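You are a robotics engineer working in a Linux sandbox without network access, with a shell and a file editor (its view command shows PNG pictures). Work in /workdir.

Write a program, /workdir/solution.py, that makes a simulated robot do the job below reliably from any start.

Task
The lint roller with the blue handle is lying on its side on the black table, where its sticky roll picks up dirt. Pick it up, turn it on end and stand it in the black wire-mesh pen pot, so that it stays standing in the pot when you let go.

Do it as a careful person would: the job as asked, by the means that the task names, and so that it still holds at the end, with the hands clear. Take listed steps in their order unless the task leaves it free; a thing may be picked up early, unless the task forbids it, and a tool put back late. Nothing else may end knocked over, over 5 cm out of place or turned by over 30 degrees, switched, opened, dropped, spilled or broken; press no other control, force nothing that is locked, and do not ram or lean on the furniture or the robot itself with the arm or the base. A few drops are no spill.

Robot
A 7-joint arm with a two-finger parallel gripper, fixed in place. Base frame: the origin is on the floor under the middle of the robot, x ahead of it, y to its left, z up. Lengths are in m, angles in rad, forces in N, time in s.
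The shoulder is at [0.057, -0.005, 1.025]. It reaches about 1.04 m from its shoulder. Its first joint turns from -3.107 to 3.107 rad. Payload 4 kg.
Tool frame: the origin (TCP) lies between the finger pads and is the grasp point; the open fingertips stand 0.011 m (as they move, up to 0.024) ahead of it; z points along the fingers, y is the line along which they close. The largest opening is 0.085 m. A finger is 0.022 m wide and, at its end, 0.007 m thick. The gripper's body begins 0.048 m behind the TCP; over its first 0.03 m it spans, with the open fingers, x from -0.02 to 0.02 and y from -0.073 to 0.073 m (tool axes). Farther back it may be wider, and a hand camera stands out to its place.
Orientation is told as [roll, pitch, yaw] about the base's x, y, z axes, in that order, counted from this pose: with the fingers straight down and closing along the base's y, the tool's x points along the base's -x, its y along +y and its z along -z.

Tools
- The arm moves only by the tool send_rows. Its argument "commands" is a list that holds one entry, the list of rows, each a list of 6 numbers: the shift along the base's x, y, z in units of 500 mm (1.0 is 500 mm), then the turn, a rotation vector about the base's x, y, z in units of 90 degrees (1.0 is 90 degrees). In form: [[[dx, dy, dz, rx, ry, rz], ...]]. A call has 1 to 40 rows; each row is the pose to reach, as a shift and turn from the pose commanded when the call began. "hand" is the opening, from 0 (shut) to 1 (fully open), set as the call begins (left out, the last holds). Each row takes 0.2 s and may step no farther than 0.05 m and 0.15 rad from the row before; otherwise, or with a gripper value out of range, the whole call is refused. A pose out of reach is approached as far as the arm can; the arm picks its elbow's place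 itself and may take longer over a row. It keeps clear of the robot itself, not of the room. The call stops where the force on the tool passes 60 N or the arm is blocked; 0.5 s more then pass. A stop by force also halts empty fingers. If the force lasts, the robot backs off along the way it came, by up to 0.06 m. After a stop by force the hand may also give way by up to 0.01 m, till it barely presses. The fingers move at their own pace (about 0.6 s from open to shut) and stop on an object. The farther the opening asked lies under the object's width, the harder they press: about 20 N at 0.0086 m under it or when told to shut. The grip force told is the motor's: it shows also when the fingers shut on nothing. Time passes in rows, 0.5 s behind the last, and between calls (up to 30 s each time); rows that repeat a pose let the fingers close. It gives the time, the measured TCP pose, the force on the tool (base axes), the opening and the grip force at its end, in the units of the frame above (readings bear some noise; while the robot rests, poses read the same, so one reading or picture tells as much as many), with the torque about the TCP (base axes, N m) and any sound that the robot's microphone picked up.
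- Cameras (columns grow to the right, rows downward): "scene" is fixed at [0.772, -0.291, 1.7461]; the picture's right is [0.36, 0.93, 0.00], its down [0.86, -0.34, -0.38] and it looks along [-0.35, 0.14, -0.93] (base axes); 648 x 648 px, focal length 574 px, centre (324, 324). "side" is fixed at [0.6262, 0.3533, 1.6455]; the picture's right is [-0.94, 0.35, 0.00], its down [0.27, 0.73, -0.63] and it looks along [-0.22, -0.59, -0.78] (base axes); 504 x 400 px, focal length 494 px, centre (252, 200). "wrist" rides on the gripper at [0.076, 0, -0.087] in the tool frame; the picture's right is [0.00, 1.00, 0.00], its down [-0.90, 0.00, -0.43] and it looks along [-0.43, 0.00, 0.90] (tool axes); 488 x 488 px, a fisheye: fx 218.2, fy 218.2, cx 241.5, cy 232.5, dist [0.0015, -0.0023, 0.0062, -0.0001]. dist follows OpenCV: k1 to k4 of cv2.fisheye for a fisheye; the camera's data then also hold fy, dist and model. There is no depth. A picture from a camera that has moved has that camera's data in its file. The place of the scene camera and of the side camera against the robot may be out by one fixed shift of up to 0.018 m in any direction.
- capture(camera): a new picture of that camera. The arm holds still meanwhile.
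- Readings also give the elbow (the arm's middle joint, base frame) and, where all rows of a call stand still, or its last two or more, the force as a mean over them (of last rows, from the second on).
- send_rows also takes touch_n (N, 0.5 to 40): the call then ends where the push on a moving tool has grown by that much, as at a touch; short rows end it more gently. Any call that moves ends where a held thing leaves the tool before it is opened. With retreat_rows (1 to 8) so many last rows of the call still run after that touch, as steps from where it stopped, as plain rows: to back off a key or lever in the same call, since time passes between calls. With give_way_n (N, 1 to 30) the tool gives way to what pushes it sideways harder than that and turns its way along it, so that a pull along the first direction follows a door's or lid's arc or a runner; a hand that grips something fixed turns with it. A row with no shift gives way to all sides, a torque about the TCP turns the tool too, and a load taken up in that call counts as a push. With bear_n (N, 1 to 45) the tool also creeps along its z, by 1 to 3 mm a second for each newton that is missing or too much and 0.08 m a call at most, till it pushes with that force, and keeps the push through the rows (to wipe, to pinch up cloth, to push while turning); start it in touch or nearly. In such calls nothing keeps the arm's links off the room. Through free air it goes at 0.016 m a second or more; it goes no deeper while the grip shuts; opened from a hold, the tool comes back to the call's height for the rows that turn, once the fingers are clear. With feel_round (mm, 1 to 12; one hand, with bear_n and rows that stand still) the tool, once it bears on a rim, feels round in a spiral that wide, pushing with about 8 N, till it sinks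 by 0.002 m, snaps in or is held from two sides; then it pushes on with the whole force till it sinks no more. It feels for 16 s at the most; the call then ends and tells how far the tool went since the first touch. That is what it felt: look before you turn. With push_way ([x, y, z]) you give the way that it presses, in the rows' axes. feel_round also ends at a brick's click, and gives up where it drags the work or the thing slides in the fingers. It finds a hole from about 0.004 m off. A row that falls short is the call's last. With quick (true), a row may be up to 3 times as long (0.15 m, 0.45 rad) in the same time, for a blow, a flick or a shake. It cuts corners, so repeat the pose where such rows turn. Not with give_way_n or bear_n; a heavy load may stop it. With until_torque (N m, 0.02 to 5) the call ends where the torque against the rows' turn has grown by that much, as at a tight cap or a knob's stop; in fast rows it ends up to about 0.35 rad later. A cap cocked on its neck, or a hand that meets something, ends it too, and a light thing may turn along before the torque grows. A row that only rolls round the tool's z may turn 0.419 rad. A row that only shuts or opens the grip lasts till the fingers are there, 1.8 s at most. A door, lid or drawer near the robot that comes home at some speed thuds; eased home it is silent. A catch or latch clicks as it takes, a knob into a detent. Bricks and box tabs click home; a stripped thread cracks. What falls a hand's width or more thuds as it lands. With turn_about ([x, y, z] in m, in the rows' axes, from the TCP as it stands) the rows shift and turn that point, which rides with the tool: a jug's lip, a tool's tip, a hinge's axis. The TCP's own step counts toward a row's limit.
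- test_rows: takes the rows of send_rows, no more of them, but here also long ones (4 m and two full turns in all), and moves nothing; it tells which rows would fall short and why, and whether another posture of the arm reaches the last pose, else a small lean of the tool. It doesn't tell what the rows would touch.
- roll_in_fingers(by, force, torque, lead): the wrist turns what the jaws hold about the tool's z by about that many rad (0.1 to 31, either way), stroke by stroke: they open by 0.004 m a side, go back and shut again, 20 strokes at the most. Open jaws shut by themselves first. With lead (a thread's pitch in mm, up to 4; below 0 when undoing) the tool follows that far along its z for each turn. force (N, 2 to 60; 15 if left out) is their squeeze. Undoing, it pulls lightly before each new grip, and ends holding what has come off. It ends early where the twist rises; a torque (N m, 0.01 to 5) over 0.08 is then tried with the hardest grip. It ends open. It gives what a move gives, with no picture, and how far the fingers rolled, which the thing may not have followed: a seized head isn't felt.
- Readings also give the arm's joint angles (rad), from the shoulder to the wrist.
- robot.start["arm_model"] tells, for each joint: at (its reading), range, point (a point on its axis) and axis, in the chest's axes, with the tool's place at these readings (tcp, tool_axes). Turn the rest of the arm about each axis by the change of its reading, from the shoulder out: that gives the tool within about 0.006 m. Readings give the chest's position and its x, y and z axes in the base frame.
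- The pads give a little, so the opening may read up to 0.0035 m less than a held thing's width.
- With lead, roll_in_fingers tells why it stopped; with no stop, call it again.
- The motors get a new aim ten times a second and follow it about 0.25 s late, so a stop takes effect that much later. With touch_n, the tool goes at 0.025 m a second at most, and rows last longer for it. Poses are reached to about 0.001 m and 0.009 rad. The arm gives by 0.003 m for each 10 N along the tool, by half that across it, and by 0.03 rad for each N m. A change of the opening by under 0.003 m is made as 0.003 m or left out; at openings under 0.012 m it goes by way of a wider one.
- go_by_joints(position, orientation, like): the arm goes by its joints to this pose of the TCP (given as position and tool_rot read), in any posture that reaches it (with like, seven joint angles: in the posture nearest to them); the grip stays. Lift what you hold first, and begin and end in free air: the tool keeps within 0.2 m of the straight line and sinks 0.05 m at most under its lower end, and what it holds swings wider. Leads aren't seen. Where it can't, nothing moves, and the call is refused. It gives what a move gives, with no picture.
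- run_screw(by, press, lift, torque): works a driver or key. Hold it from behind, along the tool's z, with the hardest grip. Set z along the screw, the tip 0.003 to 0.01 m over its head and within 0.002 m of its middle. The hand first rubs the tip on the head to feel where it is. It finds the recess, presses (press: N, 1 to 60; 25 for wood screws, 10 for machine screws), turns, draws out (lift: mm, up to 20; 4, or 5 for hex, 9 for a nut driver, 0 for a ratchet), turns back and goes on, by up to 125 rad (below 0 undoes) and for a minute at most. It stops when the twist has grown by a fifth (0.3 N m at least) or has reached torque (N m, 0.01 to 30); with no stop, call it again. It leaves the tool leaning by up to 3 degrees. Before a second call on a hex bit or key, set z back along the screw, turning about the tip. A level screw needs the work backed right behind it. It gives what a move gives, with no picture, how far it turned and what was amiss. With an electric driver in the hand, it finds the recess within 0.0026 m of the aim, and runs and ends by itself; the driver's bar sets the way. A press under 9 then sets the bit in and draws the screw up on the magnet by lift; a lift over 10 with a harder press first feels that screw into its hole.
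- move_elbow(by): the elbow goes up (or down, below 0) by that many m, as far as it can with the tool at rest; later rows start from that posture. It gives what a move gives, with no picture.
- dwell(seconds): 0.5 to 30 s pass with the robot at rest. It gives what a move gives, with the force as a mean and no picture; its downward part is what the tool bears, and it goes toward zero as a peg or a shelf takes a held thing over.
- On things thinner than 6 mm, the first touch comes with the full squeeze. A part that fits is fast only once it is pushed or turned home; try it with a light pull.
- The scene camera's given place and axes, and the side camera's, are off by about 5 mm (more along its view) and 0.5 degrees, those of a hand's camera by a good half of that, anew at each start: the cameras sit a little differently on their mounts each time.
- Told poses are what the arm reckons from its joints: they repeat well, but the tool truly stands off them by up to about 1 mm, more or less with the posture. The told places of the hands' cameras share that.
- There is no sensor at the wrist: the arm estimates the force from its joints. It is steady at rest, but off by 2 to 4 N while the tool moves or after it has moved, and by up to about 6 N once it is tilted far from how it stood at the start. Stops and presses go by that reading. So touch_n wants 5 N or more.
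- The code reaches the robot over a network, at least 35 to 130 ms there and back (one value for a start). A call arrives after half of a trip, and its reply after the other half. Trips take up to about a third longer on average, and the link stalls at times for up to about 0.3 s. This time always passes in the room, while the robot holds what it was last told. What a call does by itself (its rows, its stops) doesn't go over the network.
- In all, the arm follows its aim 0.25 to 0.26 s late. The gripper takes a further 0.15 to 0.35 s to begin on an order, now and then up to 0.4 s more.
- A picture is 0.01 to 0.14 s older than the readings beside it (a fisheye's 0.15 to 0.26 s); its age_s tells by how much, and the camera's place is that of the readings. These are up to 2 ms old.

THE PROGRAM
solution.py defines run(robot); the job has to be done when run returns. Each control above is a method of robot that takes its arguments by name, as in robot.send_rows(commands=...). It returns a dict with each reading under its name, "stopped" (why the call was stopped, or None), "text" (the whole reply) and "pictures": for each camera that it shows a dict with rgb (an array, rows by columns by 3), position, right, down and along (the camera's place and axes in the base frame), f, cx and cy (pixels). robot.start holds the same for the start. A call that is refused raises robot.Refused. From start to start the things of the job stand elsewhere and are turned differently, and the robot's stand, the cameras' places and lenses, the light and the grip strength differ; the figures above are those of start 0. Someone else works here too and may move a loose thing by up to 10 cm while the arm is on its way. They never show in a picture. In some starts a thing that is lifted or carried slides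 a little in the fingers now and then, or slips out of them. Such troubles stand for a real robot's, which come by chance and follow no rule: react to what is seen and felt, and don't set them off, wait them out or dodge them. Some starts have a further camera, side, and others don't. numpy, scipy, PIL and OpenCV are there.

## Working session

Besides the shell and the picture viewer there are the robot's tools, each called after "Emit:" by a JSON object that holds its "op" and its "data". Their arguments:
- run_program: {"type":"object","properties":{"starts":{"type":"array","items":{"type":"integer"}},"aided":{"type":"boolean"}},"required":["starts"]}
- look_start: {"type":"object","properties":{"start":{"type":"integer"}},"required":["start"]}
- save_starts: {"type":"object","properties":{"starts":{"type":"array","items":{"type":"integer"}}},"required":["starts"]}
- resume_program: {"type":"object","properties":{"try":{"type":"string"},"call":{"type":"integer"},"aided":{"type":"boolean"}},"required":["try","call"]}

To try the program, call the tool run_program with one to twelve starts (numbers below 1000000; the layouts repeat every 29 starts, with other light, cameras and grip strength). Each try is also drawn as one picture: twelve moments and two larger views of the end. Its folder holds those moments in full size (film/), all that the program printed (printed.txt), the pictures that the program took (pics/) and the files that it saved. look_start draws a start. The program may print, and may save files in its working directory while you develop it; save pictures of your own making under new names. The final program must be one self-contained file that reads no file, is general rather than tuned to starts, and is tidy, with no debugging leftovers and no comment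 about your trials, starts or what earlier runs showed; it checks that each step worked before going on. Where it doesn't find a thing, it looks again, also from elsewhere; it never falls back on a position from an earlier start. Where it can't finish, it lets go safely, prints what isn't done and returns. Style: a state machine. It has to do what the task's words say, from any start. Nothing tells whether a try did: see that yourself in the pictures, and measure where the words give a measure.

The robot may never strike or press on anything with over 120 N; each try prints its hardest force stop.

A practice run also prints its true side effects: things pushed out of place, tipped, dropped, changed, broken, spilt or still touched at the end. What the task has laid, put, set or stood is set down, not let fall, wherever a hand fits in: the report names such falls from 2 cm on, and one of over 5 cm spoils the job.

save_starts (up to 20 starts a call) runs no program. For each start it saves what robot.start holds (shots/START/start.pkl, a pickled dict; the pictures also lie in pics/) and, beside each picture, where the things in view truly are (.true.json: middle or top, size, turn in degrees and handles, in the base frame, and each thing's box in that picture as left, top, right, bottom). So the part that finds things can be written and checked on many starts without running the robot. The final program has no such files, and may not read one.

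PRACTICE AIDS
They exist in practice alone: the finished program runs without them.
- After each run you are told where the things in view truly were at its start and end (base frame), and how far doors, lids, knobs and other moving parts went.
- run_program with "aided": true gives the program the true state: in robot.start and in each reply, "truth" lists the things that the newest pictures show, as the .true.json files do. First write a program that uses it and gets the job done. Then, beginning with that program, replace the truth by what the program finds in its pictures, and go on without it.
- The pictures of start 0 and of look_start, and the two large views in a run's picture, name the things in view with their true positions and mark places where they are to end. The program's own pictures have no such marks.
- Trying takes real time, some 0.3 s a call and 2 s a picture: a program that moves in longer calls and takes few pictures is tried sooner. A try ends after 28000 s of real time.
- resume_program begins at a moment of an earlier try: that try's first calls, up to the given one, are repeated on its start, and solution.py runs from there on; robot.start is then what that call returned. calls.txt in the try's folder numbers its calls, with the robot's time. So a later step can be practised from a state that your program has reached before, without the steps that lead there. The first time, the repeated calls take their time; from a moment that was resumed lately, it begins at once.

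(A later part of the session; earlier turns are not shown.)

```bash
cd /workdir && cat src/10_head.py src/20_vision.py
```

```text
"""Stand the lint roller in the wire-mesh pen pot.

The roller is taken by the neck of its handle, turned on end and set down on the
end cap of its roll.  Where it lies so that the arm cannot take it that way, it
is first laid down again nearer and better turned.  The fixed cameras give rough
places; all that needs care is measured with the wrist camera.

Lengths are in m and angles in rad.  A tool frame is a 3 x 3 matrix whose columns
are the tool's axes.  A roller's axis points from the handle to the roll, and a
station is a distance along that axis from the roller's middle.
"""
import itertools
from collections import Counter, namedtuple
from enum import Enum

import cv2
import numpy as np
from scipy import ndimage
from scipy.signal import fftconvolve
from scipy.spatial.transform import Rotation, Slerp

UP = np.array([0.0, 0.0, 1.0])
TABLE_Z = 0.76

HANDLE_STATIONS = (-0.1068, -0.072, -0.022, 0.0027)
HANDLE_RADII = (0.0103, 0.0137, 0.0097, 0.0152)
ROLL_START, ROLL_END, ROLL_RADIUS = 0.003, 0.1045, 0.0263
HALF_LENGTH = 0.108
LYING_Z, STANDING_Z = TABLE_Z + ROLL_RADIUS, TABLE_Z + HALF_LENGTH

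POT_RADIUS = 0.040
POT_RIM_Z = TABLE_Z + 0.098
POT_FLOOR_Z = TABLE_Z + 0.004
POT_WIRE = 0.002

Pose = namedtuple("Pose", "position tool")
Roller = namedtuple("Roller", "middle axis")


# ---------------------------------------------------------------- geometry

def length(vectors):
    return np.linalg.norm(vectors, axis=-1)


def unit(vectors):
    return vectors / np.maximum(length(vectors), 1e-9)[..., None]


def level(angles):
    """Horizontal unit vectors with these headings."""
    return np.stack([np.cos(angles), np.sin(angles), np.zeros_like(angles)], -1)


def heading(vectors):
    return np.arctan2(vectors[..., 1], vectors[..., 0])


def turn(vectors):
    """Rotation matrices of rotation vectors."""
    vectors = np.asarray(vectors, float)
    return Rotation.from_rotvec(vectors.reshape(-1, 3)).as_matrix().reshape(vectors.shape + (3,))


def inverted(frames):
    return np.swapaxes(frames, -1, -2)


def turn_between(first, second):
    """Rotation vectors that take the first frames to the second."""
    relative = second @ inverted(first)
    return Rotation.from_matrix(relative.reshape(-1, 3, 3)).as_rotvec().reshape(relative.shape[:-1])


def rotated(frames, vectors):
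    return (frames @ np.asarray(vectors, float)[..., None])[..., 0]


def combinations(*ranges):
    """One array for each range; together they run through all combinations."""
    return np.array(list(itertools.product(*ranges)), float).T


def chosen(group, index):
    """One or some of the many poses, rollers or grips that a group holds."""
    return type(group)(*(member[index] for member in group))


def plane_grid(centre, reach, step, height):
    """A square of points on a level plane; the first index runs along x."""
    offsets = np.arange(-round(reach / step), round(reach / step) + 1) * step
    x, y = np.meshgrid(centre[0] + offsets, centre[1] + offsets, indexing="ij")
    return np.stack([x, y, np.full_like(x, height)], -1)


def ramp(values, low, high):
    return np.clip((values - low) / (high - low), 0.0, 1.0)


def roller_radius(stations):
    return np.where(stations < ROLL_START, np.interp(stations, HANDLE_STATIONS, HANDLE_RADII), ROLL_RADIUS)


def spine(roller):
    """Points along the roller's axis, on a new last-but-one index."""
    stations = np.linspace(-HALF_LENGTH, HALF_LENGTH, 7)[:, None]
    return roller.middle[..., None, :] + stations * roller.axis[..., None, :]


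def is_standing(roller):
    return bool(np.all(roller.axis[..., 2] < -0.9))


def displacement(first, second):
    """How far any part of a roller lies from the same part of another."""
    return length(spine(first) - spine(second)).max()


def gap_to_roller(points, roller):
    """Distance of points from the roller's surface, negative inside."""
    offsets = points - roller.middle
    along = (offsets * roller.axis).sum(-1)
    across = length(offsets - along[..., None] * roller.axis)
    gaps = []
    for start, end, radius in ((-HALF_LENGTH, ROLL_START, np.interp(along, HANDLE_STATIONS, HANDLE_RADII)),
                               (ROLL_START, HALF_LENGTH, ROLL_RADIUS)):
        past, beside = np.maximum(start - along, along - end), across - radius
        gaps.append(np.hypot(np.maximum(past, 0), np.maximum(beside, 0)) + np.minimum(np.maximum(past, beside), 0))
    return np.minimum(*gaps)


def gap_to_pot(points, pot):
    """Distance of points from the cylinder that holds the pot."""
    beside = length(points[..., :2] - pot[:2]) - POT_RADIUS - POT_WIRE
    above = points[..., 2] - POT_RIM_Z
    return np.hypot(np.maximum(beside, 0), np.maximum(above, 0))


def in_tool(roller, pose):
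    return Roller(pose.tool.T @ (roller.middle - pose.position), pose.tool.T @ roller.axis)


def in_base(held, pose):
    return Roller(pose.position + rotated(pose.tool, held.middle), rotated(pose.tool, held.axis))


# ---------------------------------------------------------------- pictures

class View:
    """One picture with its camera.  A wrist picture also knows the hand that is in it."""

    def __init__(self, camera, picture, hand=None, opening=0.0):
        self.camera, self.picture = camera, picture
        self.hand, self.opening = hand, opening
        self.position = np.array(picture["position"], float)
        self.axes = np.array([picture["right"], picture["down"], picture["along"]], float)
        self.fisheye = picture.get("model") == "fisheye"
        red, green, blue = np.moveaxis(np.asarray(picture["rgb"], np.float32), -1, 0)
        self.grey = (red + green + blue) / 3
        self.light = (red + green) / 2
        self.blueness = blue - self.light
        self.blue = ramp(self.blueness / (np.minimum(blue, 190) + 25), 0.20, 0.36)
        self.white = ramp(np.minimum(np.minimum(red, green), blue), 75, 125)
        self.warm = ramp((red - blue) / (red + 25), 0.14, 0.28)

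    def project(self, points):
        x, y, z = np.moveaxis((points - self.position) @ self.axes.T, -1, 0)
        if self.fisheye:
            off_axis = np.hypot(x, y) + 1e-12
            angle = np.arctan2(off_axis, z)
            scale = angle * np.polyval([*self.picture["dist"][::-1], 1.0], angle ** 2) / off_axis
        else:
            scale = 1 / np.maximum(z, 1e-6)
        f = self.picture["f"]
        return np.stack([self.picture["cx"] - 0.5 + f * scale * x,
                         self.picture["cy"] - 0.5 + self.picture.get("fy", f) * scale * y], -1)

    @staticmethod
    def sample(image, pixels):
        return ndimage.map_coordinates(image, [pixels[..., 1], pixels[..., 0]], order=1, mode="nearest")

    def sees(self, points):
        """Which points lie in the picture and are not behind the hand."""
        pixels = self.project(points)
        seen = ((pixels > 2) & (pixels < np.array(self.grey.shape[::-1]) - 3)).all(-1)
        seen &= unit(points - self.position) @ self.axes[2] > np.cos(1.08)
        if self.hand is not None:
            eye = (self.position - self.hand.position) @ self.hand.tool
            rays = (points - self.position) @ self.hand.tool
            for face, tip in ((0.02, -0.008), (0.011, 0.027), (-0.011, 0.027), (-0.02, -0.008)):
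                share = (face - eye[0]) / np.minimum(rays[..., 0], -1e-9)
                side, ahead = np.abs(eye[1] + share * rays[..., 1]), eye[2] + share * rays[..., 2]
                past_pad = side - self.opening / 2
                finger = (past_pad > -0.002) & (past_pad < 0.018 - 0.7 * np.minimum(ahead, 0))
                seen &= ~((share < 1) & ((ahead < -0.045) | finger & (ahead < tip)))
        return seen

    def behind(self, points, roller):
        """Which points the roller hides."""
        rays = unit(points - self.position)
        hidden = np.zeros(points.shape[:-1], bool)
        for station in np.linspace(-HALF_LENGTH, HALF_LENGTH - 0.015, 18):
            ball = roller.middle + station * roller.axis - self.position
            hidden |= ball @ ball - (rays @ ball) ** 2 < (roller_radius(station) + 0.005) ** 2
        return hidden


# ---------------------------------------------------------------- finding the roller

def roller_likeness(view, middles, axes):
    """For each pose, from -1 to 1: is there a blue handle with a white roll on it?"""
    sideways = unit(np.cross(axes, middles - view.position))

    def share(image, stations, spread, margin):
        station, side = combinations(stations, spread)
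        offset = side * (roller_radius(station) + margin)
        points = middles[:, None] + station[:, None] * axes[:, None] + offset[:, None] * sideways[:, None]
        return ((2 * view.sample(image, view.project(points)) - 1) * view.sees(points)).mean(1)

    handle, roll = np.linspace(-0.1, -0.008, 9), np.linspace(0.022, 0.095, 5)
    return (0.30 * share(view.blue, handle, (-0.6, 0, 0.6), 0)
            - 0.15 * share(view.blue, handle, (-1, 1), 0.006)
            - 0.08 * share(view.blue, (-0.128, -0.121), (-0.5, 0.5), 0)
            + 0.30 * share(view.white, roll, (-0.75, 0, 0.75), 0)
            - 0.11 * share(view.white, roll, (-1, 1), 0.006)
            - 0.06 * share(view.white, (0.135, 0.145), (-0.5, 0.5), 0))


def likeliest(view, middles, axes):
    scores = roller_likeness(view, middles, axes)
    best = scores.argmax()
    return Roller(middles[best], axes[best]), scores[best]


def roller_outline(view, roller):
    """Points of the roller's outline, with their tangents, outward directions and whether they are blue."""
    eye = view.position - roller.middle
    eye_station = eye @ roller.axis
    toward = eye - eye_station * roller.axis
    distance, toward = length(toward), unit(toward)
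    sideways = np.cross(roller.axis, toward)
    parts = []

    def add(stations, radii, angles, tangent, outward, blue):
        radial = np.cos(angles)[:, None] * toward + np.sin(angles)[:, None] * sideways
        points = roller.middle + stations[:, None] * roller.axis + radii[:, None] * radial
        parts.append((points, tangent(radial), outward(radial), np.full(len(points), blue)))

    for blue, stations in ((True, np.linspace(-0.102, -0.004, 22)), (False, np.linspace(0.008, 0.1, 20))):
        radii = roller_radius(stations)
        for side in (-1, 1):
            add(stations, radii, side * np.arccos(np.minimum(radii / distance, 1)),
                lambda radial: np.broadcast_to(roller.axis, radial.shape), lambda radial: radial, blue)

    def add_arc(station, radius, facing, near, blue):
        angles = np.linspace(-1.0, 1.0, 11) + (0 if near else np.pi)
        add(np.full(11, station), np.full(11, radius), angles,
            lambda radial: np.cross(roller.axis, radial),
            lambda radial: np.broadcast_to(facing * roller.axis, radial.shape), blue)

    add_arc(HANDLE_STATIONS[0], HANDLE_RADII[0], -1, eye_station > HANDLE_STATIONS[0], True)
    add_arc(ROLL_END, ROLL_RADIUS, 1, eye_station < ROLL_END, False)
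    if eye_station < ROLL_START:
        add_arc(HANDLE_STATIONS[-1], HANDLE_RADII[-1], 1, True, True)
    else:
        add_arc(ROLL_START, ROLL_RADIUS, -1, True, False)
    return [np.concatenate(part) for part in zip(*parts)]


def outline_edges(view, roller, reach):
    """Match the outline to the picture's edges, up to `reach` pixels away.

    Gives the outline points, the edge pixels, the normals there and how clear each edge is (0 to 1).
    """
    points, tangents, outward, blue = roller_outline(view, roller)
    pixels = view.project(points)
    normals = unit(view.project(points + 1e-4 * tangents) - pixels)[:, ::-1] * (1, -1)
    normals *= np.sign((normals * (view.project(points + 1e-4 * outward) - pixels)).sum(1))[:, None]
    offsets = np.arange(-reach - 2, reach + 2.1, 0.25)
    lines = pixels[:, None] + offsets[:, None] * normals[:, None]
    profiles = np.where(blue[:, None], view.sample(view.blueness, lines), view.sample(view.light, lines))
    falls = -ndimage.gaussian_filter1d(profiles, 3.0, axis=1, order=1, mode="nearest") * 4
    falls[blue] *= view.sample(view.blue, lines[blue] - 2 * normals[blue, None])
    falls[~blue] = np.maximum(falls[~blue], -0.6 * falls[~blue])
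    peaks = falls == ndimage.maximum_filter1d(falls, 9, axis=1)
    best = (peaks * np.tanh(falls / 12) * np.exp(-0.5 * (offsets / reach) ** 2)).argmax(1)
    near = np.abs(offsets - offsets[best, None]) < 1.6
    weights = np.maximum(falls, 0) ** 2 * near + 1e-9
    shifts = (weights * offsets).sum(1) / weights.sum(1)
    clear = ramp(falls[np.arange(len(best)), best], 1.5, 6.0) * view.sees(points)
    return points, pixels + shifts[:, None] * normals, normals, clear


def fit_roller(views, model, spreads, reaches=(8, 5, 3, 2, 2)):
    """Fit the roller's outline to the edges in some views.

    `model(values, view)` gives the roller as that view has it; the values start at zero and are
    expected within `spreads`.  Gives the values and the share of the visible outline that fits.
    """
    spreads = np.array(spreads, float)
    values, support = np.zeros(len(spreads)), 0.0
    for reach in reaches:
        matches = [outline_edges(view, model(values, view), reach) for view in views]
        clear = np.concatenate([match[3] for match in matches])
        anchors = [model(values, view) for view in views]

        def misses(trial):
            parts = []
            for view, anchor, (points, edges, normals, _) in zip(views, anchors, matches):
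                roller = model(trial, view)
                moved = roller.middle + (points - anchor.middle) @ turn(np.cross(anchor.axis, roller.axis)).T
                parts.append(((view.project(moved) - edges) * normals).sum(1))
            return np.concatenate(parts)

        for _ in range(4):
            miss = misses(values)
            slopes = np.stack([(misses(values + step) - miss) / 1e-3 for step in 1e-3 * np.diag(spreads)], 1)
            weights = clear / (1 + (miss / (0.3 * reach)) ** 2)
            normal = slopes.T @ (weights[:, None] * slopes) + np.eye(len(spreads))
            values = values - spreads * np.linalg.solve(normal, slopes.T @ (weights * miss) + values / spreads)
        visible = sum(view.sees(match[0]).sum() for view, match in zip(views, matches))
        support = (clear * (np.abs(misses(values)) < 1.3)).sum() / max(visible, 60)
    return values, support


def shifted_on_table(roller, x, y, swing):
    return Roller(roller.middle + (x, y, 0.0), turn(swing * UP) @ roller.axis)


def refit_resting_roller(view, rough):
    """The roller on the table, measured exactly, if it is near `rough`; else None."""
    found, best = None, 0.6
    for shift in (0.0, -0.006, 0.006, -0.012, 0.012):
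        start = Roller(rough.middle + shift * level(heading(rough.axis)), rough.axis)
        values, support = fit_roller([view], lambda values, _: shifted_on_table(start, *values), (0.01, 0.01, 0.1))
        if support > best:
            found, best = shifted_on_table(start, *values), support
    return found


def blue_spots(view, centre, reach, height):
    """Points at this height that are seen in the midst of something blue and as thick as the handle."""
    grid = plane_grid(centre, reach, 0.003, height)
    blue = (view.sample(view.blue, view.project(grid)) > 0.5) & view.sees(grid)
    thick = ndimage.binary_erosion(ndimage.binary_closing(blue, iterations=3), iterations=2)
    spots = grid[::2, ::2][thick[::2, ::2]]
    return spots[::len(spots) // 400 + 1]


def find_resting_roller(view, centre, reach):
    """The roller lying or standing on the table within `reach` of `centre`, or None."""
    to_middle = 0.06
    lying = LYING_Z, level(np.radians(np.arange(0, 360, 6))), 0.15
    standing = STANDING_Z + to_middle, -UP[None], 0.45
    for height, axes, least_score in (lying, standing):
        spots = blue_spots(view, centre, reach, height)
        if len(spots):
            middles = (spots[:, None] + to_middle * axes).reshape(-1, 3)
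            rough, score = likeliest(view, middles, np.tile(axes, (len(spots), 1)))
            found = refit_resting_roller(view, rough) if score > least_score else None
            if found is not None:
                return found
    return None


def mount_error(views, roller):
    """How far the wrist camera sits off its told place (tool axes), from views of the resting roller."""
    def model(values, view):
        true = shifted_on_table(roller, *values[3:])
        return Roller(true.middle - view.hand.tool @ values[:3], true.axis)

    values, support = fit_roller(views, model, (0.004, 0.004, 0.004, 0.01, 0.01, 0.05), (10, 8, 5, 3, 2, 2))
    return values[:3] if support > 0.55 and length(values[:3]) < 0.015 else None


def shifted_in_grip(held, slide, pivot, sink=0.0, aside=0.0, skew=0.0):
    """The held roller, slid along itself and pivoted between the pads, and a little displaced otherwise."""
    slide, pivot = np.asarray(slide)[..., None], np.asarray(pivot)[..., None]
    across = np.array([0.0, 1.0, 0.0])
    normal = np.cross(held.axis, across)
    axis = unit(np.cos(pivot) * held.axis + np.sin(pivot) * normal + skew * across)
    station = -held.middle @ held.axis
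    grip = held.middle + station * held.axis + sink * normal + aside * across
    return Roller(grip + (slide - station) * axis, axis)


def find_held_roller(view, expected):
    """The roller in the fingers, in tool axes, allowing for its having slid or pivoted; or None."""
    starts, slides = [expected], np.arange(-0.02, 0.07, 0.002)
    for pivot in np.radians(np.arange(-24, 40, 4)) * np.sign(expected.axis[0]):
        options = shifted_in_grip(expected, slides, np.full_like(slides, pivot))
        scores = roller_likeness(view, *in_base(options, view.hand))
        if scores.max() > 0:
            starts.append(chosen(options, scores.argmax()))
    found, best = None, 0.4
    for rough in starts:
        values, support = fit_roller([view], lambda values, _: in_base(shifted_in_grip(rough, *values), view.hand),
                                     (0.005, 0.05, 0.002, 0.001, 0.004), (12, 8, 5, 3, 2))
        held = shifted_in_grip(rough, *values)
        score = support - 0.06 * ramp(displacement(held, expected), 0.004, 0.012)
        if score > best:
            found, best = held, score
    return found


def find_potted_roller(view, pot):
    """The roller standing in the pot, upright or leaning on its wall; or None."""
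    x, y, lean_x, lean_y = combinations(*[(-0.01, 0, 0.01)] * 2, *[np.arange(-0.24, 0.25, 0.04)] * 2)
    axes = unit(np.stack([lean_x, lean_y, -np.ones_like(x)], -1))
    feet = np.stack([pot[0] + x, pot[1] + y, np.full_like(x, POT_FLOOR_Z)], -1)
    rough, score = likeliest(view, feet - HALF_LENGTH * axes, axes)

    def model(values, _):
        return Roller(rough.middle + values[:3], unit(rough.axis + (*values[3:], 0.0)))

    values, support = fit_roller([view], model, (0.005, 0.005, 0.005, 0.05, 0.05), (5, 3, 2, 2))
    return model(values, view) if score > 0.2 and support > 0.35 else None


# ---------------------------------------------------------------- finding the pot

def ring_evidence(view, centre, reach, step, height, roller):
    """For each place of a square grid: how plainly a wire ring of the pot's size lies round it at this height.

    Gives the summed evidence and the share of the ring that could be seen.
    """
    half = int(np.ceil(POT_RADIUS / step)) + 2
    grid = plane_grid(centre, (round(reach / step) + half) * step, step, height)
    pixels = view.project(grid)
    pixel_size = length(np.append(centre[:2], height) - view.position) / view.picture["f"]
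    blur = max(0.0014, 0.8 * pixel_size) / step
    grey = view.sample(view.grey, pixels)
    flat = blur ** 2 * ndimage.gaussian_filter(np.log(grey + 10), blur)
    xx, yy = (ndimage.correlate1d(flat, (1, -2, 1), axis) for axis in (0, 1))
    xy = np.gradient(np.gradient(flat, axis=0), axis=1)
    seen = view.sees(grid)
    if roller is not None:
        seen &= ~view.behind(grid, roller)
    weight = seen / (np.sqrt(xx ** 2 + 2 * xy ** 2 + yy ** 2) + 0.015)
    pale = ramp(ndimage.uniform_filter(grey, round(0.02 / step)), 135, 185)
    dark = 1 - np.maximum(pale, view.sample(view.warm, pixels))
    x, y = np.mgrid[-half:half + 1, -half:half + 1]
    distance = np.maximum(np.hypot(x, y), 1e-9)
    ring = np.maximum(1 - np.abs(distance - POT_RADIUS / step), 0)
    ring /= ring.sum()
    evidence = sum(fftconvolve(-part * weight * dark, ring * factor / distance ** 2, "valid")
                   for part, factor in ((xx, x * x), (xy, 2 * x * y), (yy, y * y)))
    return evidence, fftconvolve(seen.astype(float), ring, "valid")


def pot_scores(view, centre, reach, step, roller):
    """For each place of a square grid: how plainly the rings of the pot's rim and foot show there."""
    rim, rim_seen = ring_evidence(view, centre, reach, step, POT_RIM_Z - POT_WIRE, roller)
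    foot, foot_seen = ring_evidence(view, centre, reach, step, TABLE_Z + POT_WIRE, roller)
    return (rim + 0.6 * foot) / np.maximum(rim_seen + 0.6 * foot_seen, 1.0)


def pot_match(view, centre, reach, step, roller):
    """The likeliest place of the pot within `reach` of `centre`, and its score."""
    scores = pot_scores(view, centre, reach, step, roller)
    best = np.unravel_index(scores.argmax(), scores.shape)
    return plane_grid(centre, reach, step, TABLE_Z)[best], scores[best]


def find_pot(view, centre, reach, roller=None):
    """The middle of the pot's foot within `reach` of `centre`, or None.

    The roller may hide part of it.  A fainter match will do if it lies right at `centre`.
    """
    place, _ = pot_match(view, centre, reach, 0.0015, roller)
    place, score = pot_match(view, place, 0.004, 0.0005, roller)
    return place if score > (0.27 if length((place - centre)[:2]) < 0.025 else 0.42) else None


def mesh_covers(view, roller):
    """Whether the pot's dark wires cross the white roll, as they do once it is well inside."""
    sideways = unit(np.cross(roller.axis, roller.middle - view.position))
    stations, sides = np.meshgrid(np.linspace(0.015, 0.085, 71), np.linspace(-0.5, 0.5, 7) * ROLL_RADIUS)
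    points = roller.middle + stations[..., None] * roller.axis + sides[..., None] * sideways
    shades = np.log(view.sample(view.grey, view.project(points)) + 10)
    return np.abs(shades - ndimage.uniform_filter1d(shades, 21, axis=1)).mean() > 0.055


# ---------------------------------------------------------------- the table

class TableMap:
    """Where the table is, where it is bare, and where the arm is known to have room."""

    REACH, STEP = 1.3, 0.01

    def __init__(self, views, roller, pot, hand):
        grid = plane_grid((0, 0), self.REACH, self.STEP, TABLE_Z)
        around = gap_to_roller(grid, roller)
        top, other = around < 0.04, np.zeros(around.shape, bool)
        for view in sorted(views, key=lambda view: view.hand is not None):
            pixels = view.project(grid)
            seen = view.sees(grid) & ~self.behind_robot(view, grid, pixels, hand)
            if not (seen & (around < 0.3)).any():
                continue
            grey = view.sample(ndimage.gaussian_filter(view.grey, 1.0), pixels)
            usual = np.percentile(grey[seen & (around < 0.3)], 40)
            dark = seen & (grey < 2 * usual) & (view.sample(view.warm, pixels) < 0.6)
            even = ndimage.morphological_gradient(np.log(grey + 10), 3) < 0.3
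            seeds = (around < 0.04) | ndimage.binary_erosion(top, iterations=8)
            patches, _ = ndimage.label(ndimage.binary_opening(dark & even, iterations=2) | seeds)
            top |= ndimage.binary_dilation(np.isin(patches, patches[seeds]), iterations=2, mask=dark)
            other |= seen & ~(dark & (grey > 0.45 * usual)) & ~view.behind(grid, roller)
        other &= (around > 0.06) | ndimage.binary_opening(other, np.ones((4, 4)))  # Not the roller's own fringe.
        top = ndimage.binary_fill_holes(top | (length(grid - pot) < POT_RADIUS))
        self.bare = self.depth_inside(top & ~other)
        self.top = self.depth_inside(self.hull(top))
        self.room = self.depth_inside(self.hull(top | (length(grid[..., :2]) < 0.4)))

    @staticmethod
    def behind_robot(view, grid, pixels, hand):
        """Where the robot's dark parts, the stand and the hand, could pass for the table."""
        rays = unit(grid - view.position)
        hidden = np.zeros(grid.shape[:-1], bool)
        balls = [(height * UP, 0.25) for height in np.linspace(0, 0.85, 6)]
        if view.hand is None:
            balls.append((hand.position - 0.06 * hand.tool[:, 2], 0.13))
        else:
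            hidden |= pixels[..., 1] > view.picture["cy"] + 15
        for centre, radius in balls:
            ball = centre - view.position
            hidden |= ball @ ball - np.maximum(rays @ ball, 0) ** 2 < radius ** 2
        return hidden

    @staticmethod
    def hull(mask):
        corners = cv2.convexHull(np.argwhere(mask)[:, ::-1].astype(np.int32))
        return cv2.fillConvexPoly(np.zeros(mask.shape, np.uint8), corners, 1) > 0

    def depth_inside(self, mask):
        """A function that tells how far points lie inside the mask (negative outside)."""
        depths = self.STEP * (ndimage.distance_transform_edt(mask) - ndimage.distance_transform_edt(~mask))
        return lambda points: ndimage.map_coordinates(
            depths, np.moveaxis(points[..., :2] + self.REACH, -1, 0) / self.STEP, order=1, mode="nearest")
```

```bash
cd /workdir && python3 - <<'E'
from PIL import Image, ImageDraw
names=['070_wrist','072_wrist','076_wrist','086_scene','087_side','088_wrist','094_wrist','099_wrist','114_wrist','124_wrist','126_wrist','128_side']
W=400
im=Image.new('RGB',(W*4,W*3))
for i,n in enumerate(names):
    p=Image.open(f'runs/032_start344/pics/{n}.png').convert('RGB').resize((W,W))
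    ImageDraw.Draw(p).text((4,4),n,fill=(255,255,0))
    im.paste(p,((i%4)*W,(i//4)*W))
im.save('/tmp/m344.png')
E
cat runs/032_start344/pics/126_wrist.json
```

```text
{"position": [0.7514, 0.2103, 1.1776], "right": [0.9857, -0.1689, -0.0015], "down": [-0.1668, -0.9728, -0.1611], "along": [0.0257, 0.1589, -0.987], "f": 218.2, "cx": 241.5, "cy": 232.5, "fy": 218.2, "dist": [0.0015, -0.0023, 0.0062, -0.0001], "model": "fisheye", "age_s": 0.233}
```

View /tmp/m344.png

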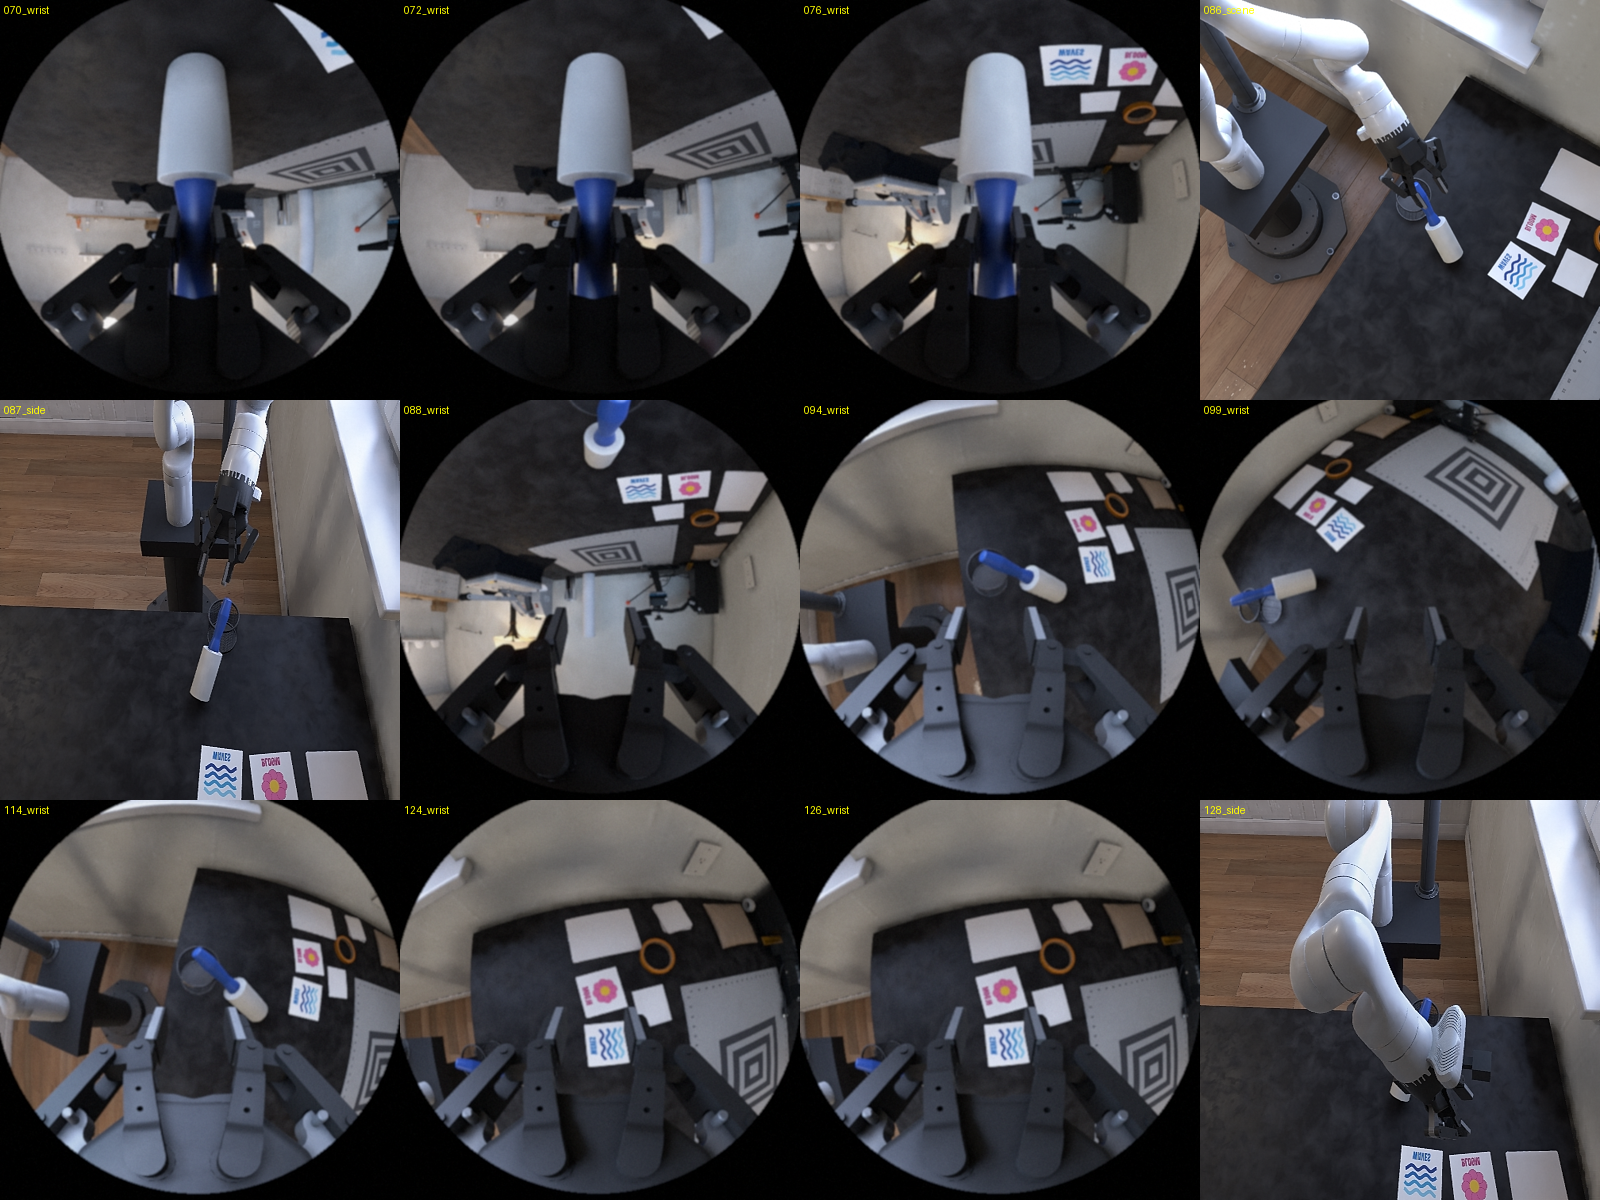

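```bash
cd /workdir && sed -n '1,/def best_carries/p' src/30_plan.py
```

```text
# ---------------------------------------------------------------- kinematics

class Kinematics:
    """The arm's model, for many postures at once."""

    def __init__(self, start):
        model = start["arm_model"]
        chest, origin = np.array(start["chest axes"]).T, np.array(start["chest position"])
        self.limits = np.array(model["range"])
        self.points = np.array(model["point"]) @ chest.T + origin
        self.axes = unit(np.array(model["axis"]) @ chest.T)
        self.tcp = chest @ model["tcp"] + origin
        self.tool = Rotation.from_matrix(chest @ np.array(model["tool_axes"]).T).as_matrix()
        points, axes, pose = self.forward(-np.array([model["at"]]))
        self.points, self.axes, self.tcp, self.tool = points[0], axes[0], pose.position[0], pose.tool[0]
        self.shoulder = np.array([*self.points[0, :2], self.points[1, 2]])
        self.upper_arm, self.forearm = np.diff(self.points[[1, 3, 5], 2])
        self.hand = self.tcp[2] - self.points[5, 2]
        self.reach = self.upper_arm + self.forearm

    def forward(self, joints):
        """The joints' points and axes, and the tool's pose."""
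        rotation, shift = np.tile(np.eye(3), (len(joints), 1, 1)), np.zeros((len(joints), 3))
        points, axes = np.empty((2, len(joints), 7, 3))
        for j in range(7):
            points[:, j] = rotation @ self.points[j] + shift
            axes[:, j] = rotation @ self.axes[j]
            rotation = rotation @ turn(joints[:, j, None] * self.axes[j])
            shift = points[:, j] - rotation @ self.points[j]
        return points, axes, Pose(rotation @ self.tcp + shift, rotation @ self.tool)

    def to_wrist(self, pose):
        return pose.position - self.hand * pose.tool[..., 2] - self.shoulder

    def pulled_in(self, pose, margin=0.015):
        """The pose, moved level toward the shoulder if the wrist would be out of reach."""
        wrist = self.to_wrist(pose)
        allowed = np.sqrt(np.maximum((self.reach - margin) ** 2 - wrist[..., 2] ** 2, 0))
        excess = np.maximum(length(wrist[..., :2]) - allowed, 0)
        return Pose(pose.position - excess[..., None] * level(heading(wrist)), pose.tool)

    def inverse(self, pose, wrist_side):
        """Elbow-up postures for poses; `wrist_side` (1 or -1) is the way that the wrist bends."""
        wrist = self.to_wrist(pose)
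        distance, upper, lower = length(wrist), self.upper_arm, self.forearm
        elbow = np.arccos(np.clip((distance ** 2 - upper ** 2 - lower ** 2) / (2 * upper * lower), -1, 1))
        swing = heading(wrist)
        lean = np.arccos(wrist[:, 2] / distance) - np.arctan2(lower * np.sin(elbow), upper + lower * np.cos(elbow))
        forearm = turn(swing[:, None] * UP) @ turn((lean + elbow)[:, None] * (0, 1, 0))
        rest = inverted(forearm) @ pose.tool @ self.tool.T
        return np.stack([swing, lean, 0 * swing, elbow,
                         -np.arctan2(wrist_side * rest[:, 1, 2], wrist_side * rest[:, 0, 2]),
                         wrist_side * np.arccos(np.clip(rest[:, 2, 2], -1, 1)),
                         -np.arctan2(wrist_side * rest[:, 2, 1], -wrist_side * rest[:, 2, 0])], -1)

    def strain(self, joints):
        """Zero for an easy posture, more near the joints' ends, infinite at them."""
        spare = np.minimum(joints - self.limits[:, 0], self.limits[:, 1] - joints)
        cost = 3 * (ramp(-spare, -0.4, -0.08) ** 2).sum(-1) + 3 * np.maximum(-joints[:, 1], 0)
        return np.where(spare.min(-1) < 0.08, np.inf, cost)

    def path_strain(self, joints, path):
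        """The worst strain as the arm follows a path from these postures, with the least joint motion."""
        worst = np.zeros(len(joints))
        for goal in path:
            for _ in range(5):
                points, axes, pose = self.forward(joints)
                error = np.hstack([goal.position - pose.position, 0.3 * turn_between(pose.tool, goal.tool)])
                slopes = np.concatenate([np.cross(axes, pose.position[:, None] - points), 0.3 * axes], -1)
                damped = inverted(slopes) @ slopes + 2e-5 * np.eye(6)
                step = (slopes @ np.linalg.solve(damped, error[..., None]))[..., 0]
                joints = joints + step / np.maximum(length(step) / 0.4, 1)[:, None]
            worst = np.maximum(worst, np.where(length(error) < 0.003, self.strain(joints), np.inf))
        return worst


# ---------------------------------------------------------------- planning

# The hand and wrist as balls: x, y, z in the tool frame, and radius.
HAND_BALLS = np.array([(0, side * y, z, radius) for side in (-1, 1) for y, z, radius in
                       ((0.027, 0.008, 0.016), (0.034, -0.025, 0.022), (0.042, -0.068, 0.028))]
                      + [(0, 0, -0.125, 0.045), (-0.045, 0, -0.106, 0.028), (0.083, 0, -0.104, 0.026),
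                         (0.055, -0.025, -0.157, 0.03), (0.055, 0.025, -0.157, 0.03),
                         (0, 0, -0.19, 0.046), (0, 0, -0.25, 0.046), (0, 0, -0.31, 0.06)])
HAND_RADII = HAND_BALLS[:, 3]
GRASP_OPENING = 0.042
NECK = -0.027
BEST_LEAN = np.radians(35)
# How far a roller is lifted to be laid elsewhere: over bare table, and where the way passes other things.
LOW_LIFT, HIGH_LIFT = 0.018, 0.06
# The height of the carried roller's lowest point: over bare table, and over the pot or other things.
LOW_CARRY_Z, HIGH_CARRY_Z = TABLE_Z + 0.06, POT_RIM_Z + 0.025
# Where to hold the upright roller to see the pot: how far short of it, and how far aside.
LOOK_OFFSETS = ((0.0, 0.0), (0.04, 0.085), (0.04, -0.085), (0.0, 0.0), (0.12, 0.11), (0.12, -0.11))
WITHDRAWAL = 0.11
# The headings with which the hand may hold the upright roller.
BEARINGS = np.radians(np.arange(0, 360, 10))
# Beyond this station the handle tapers toward its tip, and a grip is not to be trusted.
TAIL = -0.075

# A way to take the handle: `lean` points the fingers toward the roll; `bank` rolls the hand about
# a lying roller, or is its bearing toward a standing one; `facing` is 1 with the camera on the roll's
# side and -1 with it on the handle's; `shift` moves the grip from the neck toward the handle's tip.
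Grip = namedtuple("Grip", "lean bank facing shift")
BEST_GRIP = Grip(BEST_LEAN, 0.0, 1.0, 0.0)
Grasp = namedtuple("Grasp", "grip joints for_pot")


def raised(pose, height):
    return Pose(pose.position + np.asarray(height)[..., None] * UP, pose.tool)


def backed(pose, distance):
    return Pose(pose.position - distance * pose.tool[..., 2], pose.tool)


def hand_balls(pose):
    return pose.position[..., None, :] + HAND_BALLS[:, :3] @ inverted(pose.tool)


def travel(first, second):
    """The length of a move, with three radians of turn counted as a metre."""
    return np.maximum(length(second.position - first.position), length(turn_between(first.tool, second.tool)) / 3)


def grip_place(grip):
    """The station to grip and how far the TCP stays short of the axis, to clear the roll and the table."""
    cos, sin = np.cos(grip.lean), np.abs(np.sin(grip.lean))
    station = np.where(grip.lean >= 0, NECK - 0.005 * sin,
                       np.minimum(NECK, ROLL_START - 0.002 - (0.025 * sin + 0.02) / cos))
    short = np.where(grip.lean >= 0, 0.002, np.maximum(0.002, (0.029 + 0.02 * sin) / cos - 0.048))
    for opening, tip in ((GRASP_OPENING, 0.022), (0.022, 0.024)):
        depth = (ROLL_RADIUS - 0.0035 - (opening / 2 + 0.009) * np.abs(np.sin(grip.bank))) / np.cos(grip.bank)
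        short = np.maximum(short, tip - (depth - 0.011 * sin) / cos)
    return station - grip.shift, short


def grasp_pose(roller, grip):
    lean, bank, facing, _ = (np.asarray(value)[..., None] for value in grip)
    if is_standing(roller):
        inward, grip = level(grip.bank), grip._replace(bank=0.0)
    else:
        inward = np.sin(bank) * np.cross(UP, roller.axis) - np.cos(bank) * UP
    z = np.sin(lean) * roller.axis + np.cos(lean) * inward
    x = facing * (np.cos(lean) * roller.axis - np.sin(lean) * inward)
    station, short = (np.asarray(value)[..., None] for value in grip_place(grip))
    return Pose(roller.middle + station * roller.axis - short * z, np.stack([x, np.cross(z, x), z], -1))


def possible_grips(roller):
    """Grips with the wrist's side, and what each costs as a grip for the pot and as one for relaying."""
    if is_standing(roller):
        *grips, wrist_side = combinations([BEST_LEAN], BEARINGS, [1], [0], (1, -1))
        return Grip(*grips), wrist_side, np.zeros(len(wrist_side)), np.full(len(wrist_side), np.inf)
    *grips, wrist_side = combinations(np.radians(np.arange(-45, 41, 5)), np.radians(np.arange(-45, 46, 5)),
                                      (1, -1), (0.0, 0.03, 0.06), (1, -1))
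    lean, bank, facing, shift = grips = Grip(*grips)
    station, short = grip_place(grips)
    camera_low = facing * lean < np.radians(-21)
    shallow = short + 0.011 * np.abs(np.tan(lean)) > 0.0245
    costs = np.where(camera_low | shallow | (station < 0.012 - HALF_LENGTH), np.inf, 4 * np.abs(bank))
    suits_pot = (facing > 0) & (shift == 0) & (lean > np.radians(24)) & (np.abs(bank) < np.radians(16))
    return (grips, wrist_side, costs + np.where(suits_pot, 8 * np.abs(lean - BEST_LEAN), np.inf),
            costs + 2 * np.abs(lean) + 150 * (NECK - station))


def upright_pose(held, foot, bearing):
    """The pose in which the held roller stands upright on `foot`, with the hand pointing along `bearing`."""
    side = unit((0, 1, 0) - held.axis[1] * held.axis)
    ahead = level(bearing)
    down = np.broadcast_to(-UP, ahead.shape)
    tool = np.stack([down, np.cross(ahead, down), ahead], -1) @ np.array([held.axis, side, np.cross(held.axis, side)])
    return Pose(foot - rotated(tool, held.middle + HALF_LENGTH * held.axis), tool)


def shortfall(gaps, wanted, least):
    """A cost that grows from 0 as a gap falls under `wanted`, and is infinite under `least`."""
    return np.where(gaps < least, np.inf, 3 * ramp(-gaps, -wanted, -least) ** 2)


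def cheapest(costs, count):
    """The indices of up to `count` finite costs, the lowest first."""
    return np.argsort(costs)[:min(np.isfinite(costs).sum(), count)]


class Planner:
    """Chooses poses and postures that the arm can reach with room to spare."""

    def __init__(self, kinematics):
        self.kinematics = kinematics
        self.table = None
        self.pot, self.pot_doubt = None, 0.0

    def crowding(self, path, mind_pot=True):
        """The cost of the hand's nearness to the pot, the robot's stand and the edge of the known room."""
        worst = 0.0
        for pose in path:
            balls, radii = hand_balls(pose), HAND_RADII
            stand = np.hypot(length(balls[..., :2] - self.kinematics.shoulder[:2]), np.maximum(balls[..., 2] - 1.0, 0))
            cost = shortfall((stand - radii).min(1), 0.22, 0.12)
            if self.table is not None:
                cost += 40 * np.maximum(0.13 - (self.table.room(balls) - radii).min(1), 0)
            if mind_pot and self.pot is not None:
                cost += shortfall((gap_to_pot(balls, self.pot) - radii).min(1) - self.pot_doubt, 0.035, 0.003)
            worst = np.maximum(worst, cost)
        return worst

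    def hover_pose(self, grasp):
        return self.kinematics.pulled_in(raised(backed(grasp, 0.1), 0.09))

    def descent(self, grasp):
        """The way from hovering to the grasp and a little up again."""
        hover, ready = self.hover_pose(grasp), backed(grasp, 0.045)
        between = Pose((hover.position + ready.position) / 2, grasp.tool)
        return [hover, between, ready, grasp, raised(grasp, LOW_LIFT)]

    def grasp_costs(self, rollers, grips, wrist_sides):
        """The cost of each grasp, and the posture to hover in before it."""
        kinematics = self.kinematics
        grasps = grasp_pose(rollers, grips)
        path = self.descent(grasps)
        joints = kinematics.inverse(path[0], wrist_sides)
        costs = self.crowding(path) + kinematics.strain(joints)
        costs[length(kinematics.to_wrist(grasps)) > kinematics.reach - 0.01] = np.inf
        left = np.isfinite(costs)
        if left.any():
            costs[left] += kinematics.path_strain(joints[left], [chosen(pose, left) for pose in path])
        return costs, joints

    def grasps(self, roller, joints_now, failed):
        """A few ways to take the roller, the best first; those that suit standing it in the pot lead."""
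        kinematics = self.kinematics
        grips, wrist_side, pot_costs, relay_costs = possible_grips(roller)
        costs, joints = self.grasp_costs(roller, grips, wrist_side)
        for_pot = np.isfinite(pot_costs) & ((costs < 4) | np.isinf(relay_costs))
        pot_costs += np.maximum(np.abs(joints[:, 4]) - 1.0, 0) * 2  # A wrist rolled far over cannot upend evenly.
        costs += np.where(for_pot, pot_costs, 100 + relay_costs) + 0.15 * np.abs(joints - joints_now).max(1)
        costs += self.crowding([kinematics.forward(joints_now + share * (joints - joints_now))[2]
                                for share in (0.2, 0.4, 0.6, 0.8)], mind_pot=False).clip(max=20)

        def like(grip):
            alike = np.hypot(grips.lean - grip.lean, grips.bank - grip.bank) < np.radians(8)
            return alike & (grips.facing == grip.facing) & (grips.shift == grip.shift)

        for grip in failed:
            costs[like(grip)] = np.inf
        for _ in range(12):
            i = costs.argmin()
            if np.isinf(costs[i]):
                return
            grip = chosen(grips, i)
            costs[like(grip) & (wrist_side == wrist_side[i])] = np.inf
            holding = kinematics.inverse(chosen(grasp_pose(roller, grip), None), wrist_side[i])[0]
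            if for_pot[i] or self.relays(roller, grip, holding):
                yield Grasp(grip, joints[i], for_pot[i])

    def spin(self, pose, joints_now):
        """The pose turned well round its own axis, whichever way there is more room; or None."""
        angles = np.array([-1.5, 1.5, -1.0, 1.0])
        positions = np.tile(pose.position, (4, 1))
        path = [Pose(positions, pose.tool @ turn(share * angles[:, None] * UP)) for share in (0.5, 1)]
        costs = self.crowding(path) + self.kinematics.path_strain(np.tile(joints_now, (4, 1)), path) - np.abs(angles)
        return chosen(path[-1], costs.argmin()) if np.isfinite(costs.min()) else None

    def relays(self, roller, grip, joints_now):
        """Paths that lay the gripped roller down where it can be taken for the pot, the best first."""
        neck = roller.middle + NECK * roller.axis
        offsets = np.arange(-0.36, 0.37, 0.04)
        x, y, swing = combinations(offsets, offsets, np.radians(np.arange(-180, 181, 15)))
        shift = np.stack([x, y, 0 * x], -1)

        def laid(share, index):
            axis = level(heading(roller.axis) + share * swing[index])
            return Roller(neck + share * shift[index] - NECK * axis, axis)

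        goals = laid(1.0, slice(None))
        costs = 5 * length(shift) + 0.6 * np.abs(swing)
        costs += shortfall(self.table.bare(spine(goals)).min(1), 0.08, 0.035)
        costs += shortfall(self.table.top(spine(goals)).min(1), 0.22, 0.08)
        costs += shortfall(gap_to_pot(spine(goals), self.pot).min(1), 0.16, 0.07)
        index = np.flatnonzero(np.isfinite(costs))
        if len(index):
            best = Grip(*np.outer(BEST_GRIP, np.ones(len(index))))
            costs[index] += 2 * np.minimum(*(self.grasp_costs(laid(1.0, index), best, side)[0] for side in (1, -1)))
        index = cheapest(costs, 300)
        if not len(index):
            return []
        costs, path, lift = costs[index], [], LOW_LIFT
        for share in np.linspace(0, 1, 13):
            carried = laid(share, index)
            path.append(grasp_pose(carried, grip._replace(bank=grip.bank * (1 - share))))
            bare = self.table.bare(spine(carried)).min(1)
            lift = np.where(bare < 0.02, HIGH_LIFT, lift)
            costs += 0.4 * ramp(-bare, -0.05, 0.0)
            if share > 0.2:
                costs += shortfall(gap_to_pot(spine(carried), self.pot).min(1) - self.pot_doubt, 0.08, 0.035) / 3
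        path = [self.kinematics.pulled_in(raised(pose, lift), 0.008) for pose in path] + [raised(path[-1], 0.001)]
        whole = path + [backed(path[-1], 0.05), self.hover_pose(path[-1])]
        costs += self.crowding(whole) + self.kinematics.path_strain(np.tile(joints_now, (len(index), 1)), whole)
        return [[chosen(pose, i) for pose in path] for i in cheapest(costs, 8)]

    def look_pose(self, held, bearing, offset=(0.0, 0.0)):
        """Upright and higher than the pot, where the wrist camera sees both."""
        beside = offset[1] * level(bearing + np.pi / 2) - offset[0] * level(bearing)
        return upright_pose(held, self.pot + (HIGH_CARRY_Z - TABLE_Z) * UP + beside, bearing)

    def way_in(self, held, bearing):
        """Over the pot, down in it, and withdrawn from the standing roller."""
        down = upright_pose(held, self.pot, bearing)
        return [self.look_pose(held, bearing), down, backed(down, WITHDRAWAL)]

    def pot_distance(self, roller):
        """How far the roller is from the pot, seen from above."""
        return length((spine(roller) - self.pot)[..., :2]).min(-1) - POT_RADIUS

    def lifted(self, held, pose, low=LOW_CARRY_Z):
        """The pose, at the height at which to carry the roller there; `low` holds over bare table."""
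        roller = in_base(held, pose)
        clear = np.minimum(ramp(self.pot_distance(roller), 0.09, 0.14),
                           ramp(self.table.bare(spine(roller)).min(-1), 0.03, 0.07))
        lowest = np.minimum(spine(roller)[..., 2].min(-1) - ROLL_RADIUS * length(roller.axis[..., :2]),
                            (hand_balls(pose)[..., 2] - HAND_RADII).min(-1))
        return self.kinematics.pulled_in(raised(pose, HIGH_CARRY_Z + clear * (low - HIGH_CARRY_Z) - lowest))

    def upendings(self, held, pose_now, joints_now):
        """Ways to turn the roller on end over a free place beside the pot, the best first."""
        bearing, wrist_side, standoff, swing = combinations(BEARINGS, (0, 1, -1), (0.16, 0.24), (-0.8, 0.0, 0.8))
        place = self.pot + standoff[:, None] * level(heading(pose_now.position - self.pot) + swing)
        costs = 5 * standoff + shortfall(self.table.top(place), 0.18, 0.04) + ramp(-self.table.bare(place), -0.07, 0)
        goal = upright_pose(held, place + (HIGH_CARRY_Z - TABLE_Z) * UP, bearing)
        path = [self.lifted(held, pose) for pose in self.sweep(held, joints_now, goal, wrist_side)] + [goal]
        return self.best_carries(held, joints_now, path, bearing, costs)

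    def carries(self, held, joints_now, offset, failed):
        """Ways to bring the upright roller to where the pot can be seen under it, the best first."""
        bearing, wrist_side = combinations(BEARINGS, (0, 1, -1))
        costs = np.zeros(len(bearing))
        for tried in failed:
            costs += 5 * ramp(np.cos(bearing - tried), np.cos(0.7), np.cos(0.3))
        *sweep, goal = self.sweep(held, joints_now, self.look_pose(held, bearing, offset), wrist_side)
        path = [self.lifted(held, pose, HIGH_CARRY_Z) for pose in sweep] + [goal]
        return self.best_carries(held, joints_now, path, bearing, costs)

    def sweep(self, held, joints_now, goal, wrist_side):
        """Paths on which the roller's middle goes straight to the goals.

        The hand yaws and pitches evenly (`wrist_side` 0), or turns as an even motion of the joints would turn it.
        """
        kinematics = self.kinematics
        start, joints = kinematics.forward(joints_now[None])[2], kinematics.inverse(goal, wrist_side)
        first, last = (Rotation.from_matrix(pose.tool).as_euler("ZXY") for pose in (start, goal))
        change = (last - first + np.pi) % (2 * np.pi) - np.pi
        path = []
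        for share in np.linspace(0, 1, 13)[1:-1]:
            evenly = Rotation.from_euler("ZXY", first + share * change).as_matrix()
            by_joints = kinematics.forward(joints_now + share * (joints - joints_now))[2].tool
            tool = np.where(wrist_side[:, None, None] == 0, evenly, by_joints)
            middle = (1 - share) * in_base(held, start).middle + share * in_base(held, goal).middle
            path.append(Pose(middle - rotated(tool, held.middle), tool))
        return path + [goal]

    def best_carries(self, held, joints_now, path, bearing, costs):
```

```bash
cd /workdir && ls dev; grep -l -E "(alig|lowe|seat) reco" runs/*/printed.txt; echo; cat runs/0[12]*/printed.txt runs/03*/printed.txt | grep -oE "[a-z_]{4} reco" | sort | uniq -c
```

```text
calib.py
calib2.py
common.py
debug_tail.py
drops.py
events.py
fails_drop.pkl
fails_pot.pkl
fails_roller.pkl
handview.py
holds.py
inhand.py
kin.py
landings.py
landings2.py
landings3.py
lib.py
lib_old.py
lying.pkl
mk_lying.py
mk_pots.py
mounts.pkl
ortho.py
pick.py
pots.pkl
prof.py
reach.py
rect.py
scn_giveup.py
scn_moved.py
scn_stand.py
scn_tail.py
show_held.py
show_lying.py
t_carry.py
t_chroma.py
t_cover.py
t_held.py
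t_held2.py
t_log.py
t_lying.py
t_mesh.py
t_mount.py
t_over.py
t_plan.py
t_pot.py
t_pots.py
t_relay.py
t_ring.py
t_start.py
t_tail.py
t_tilt.py
t_why.py
tile.py

     23 carr reco
     20 lift reco
      6 rela reco
      7 set_ reco
     27 upen reco
```

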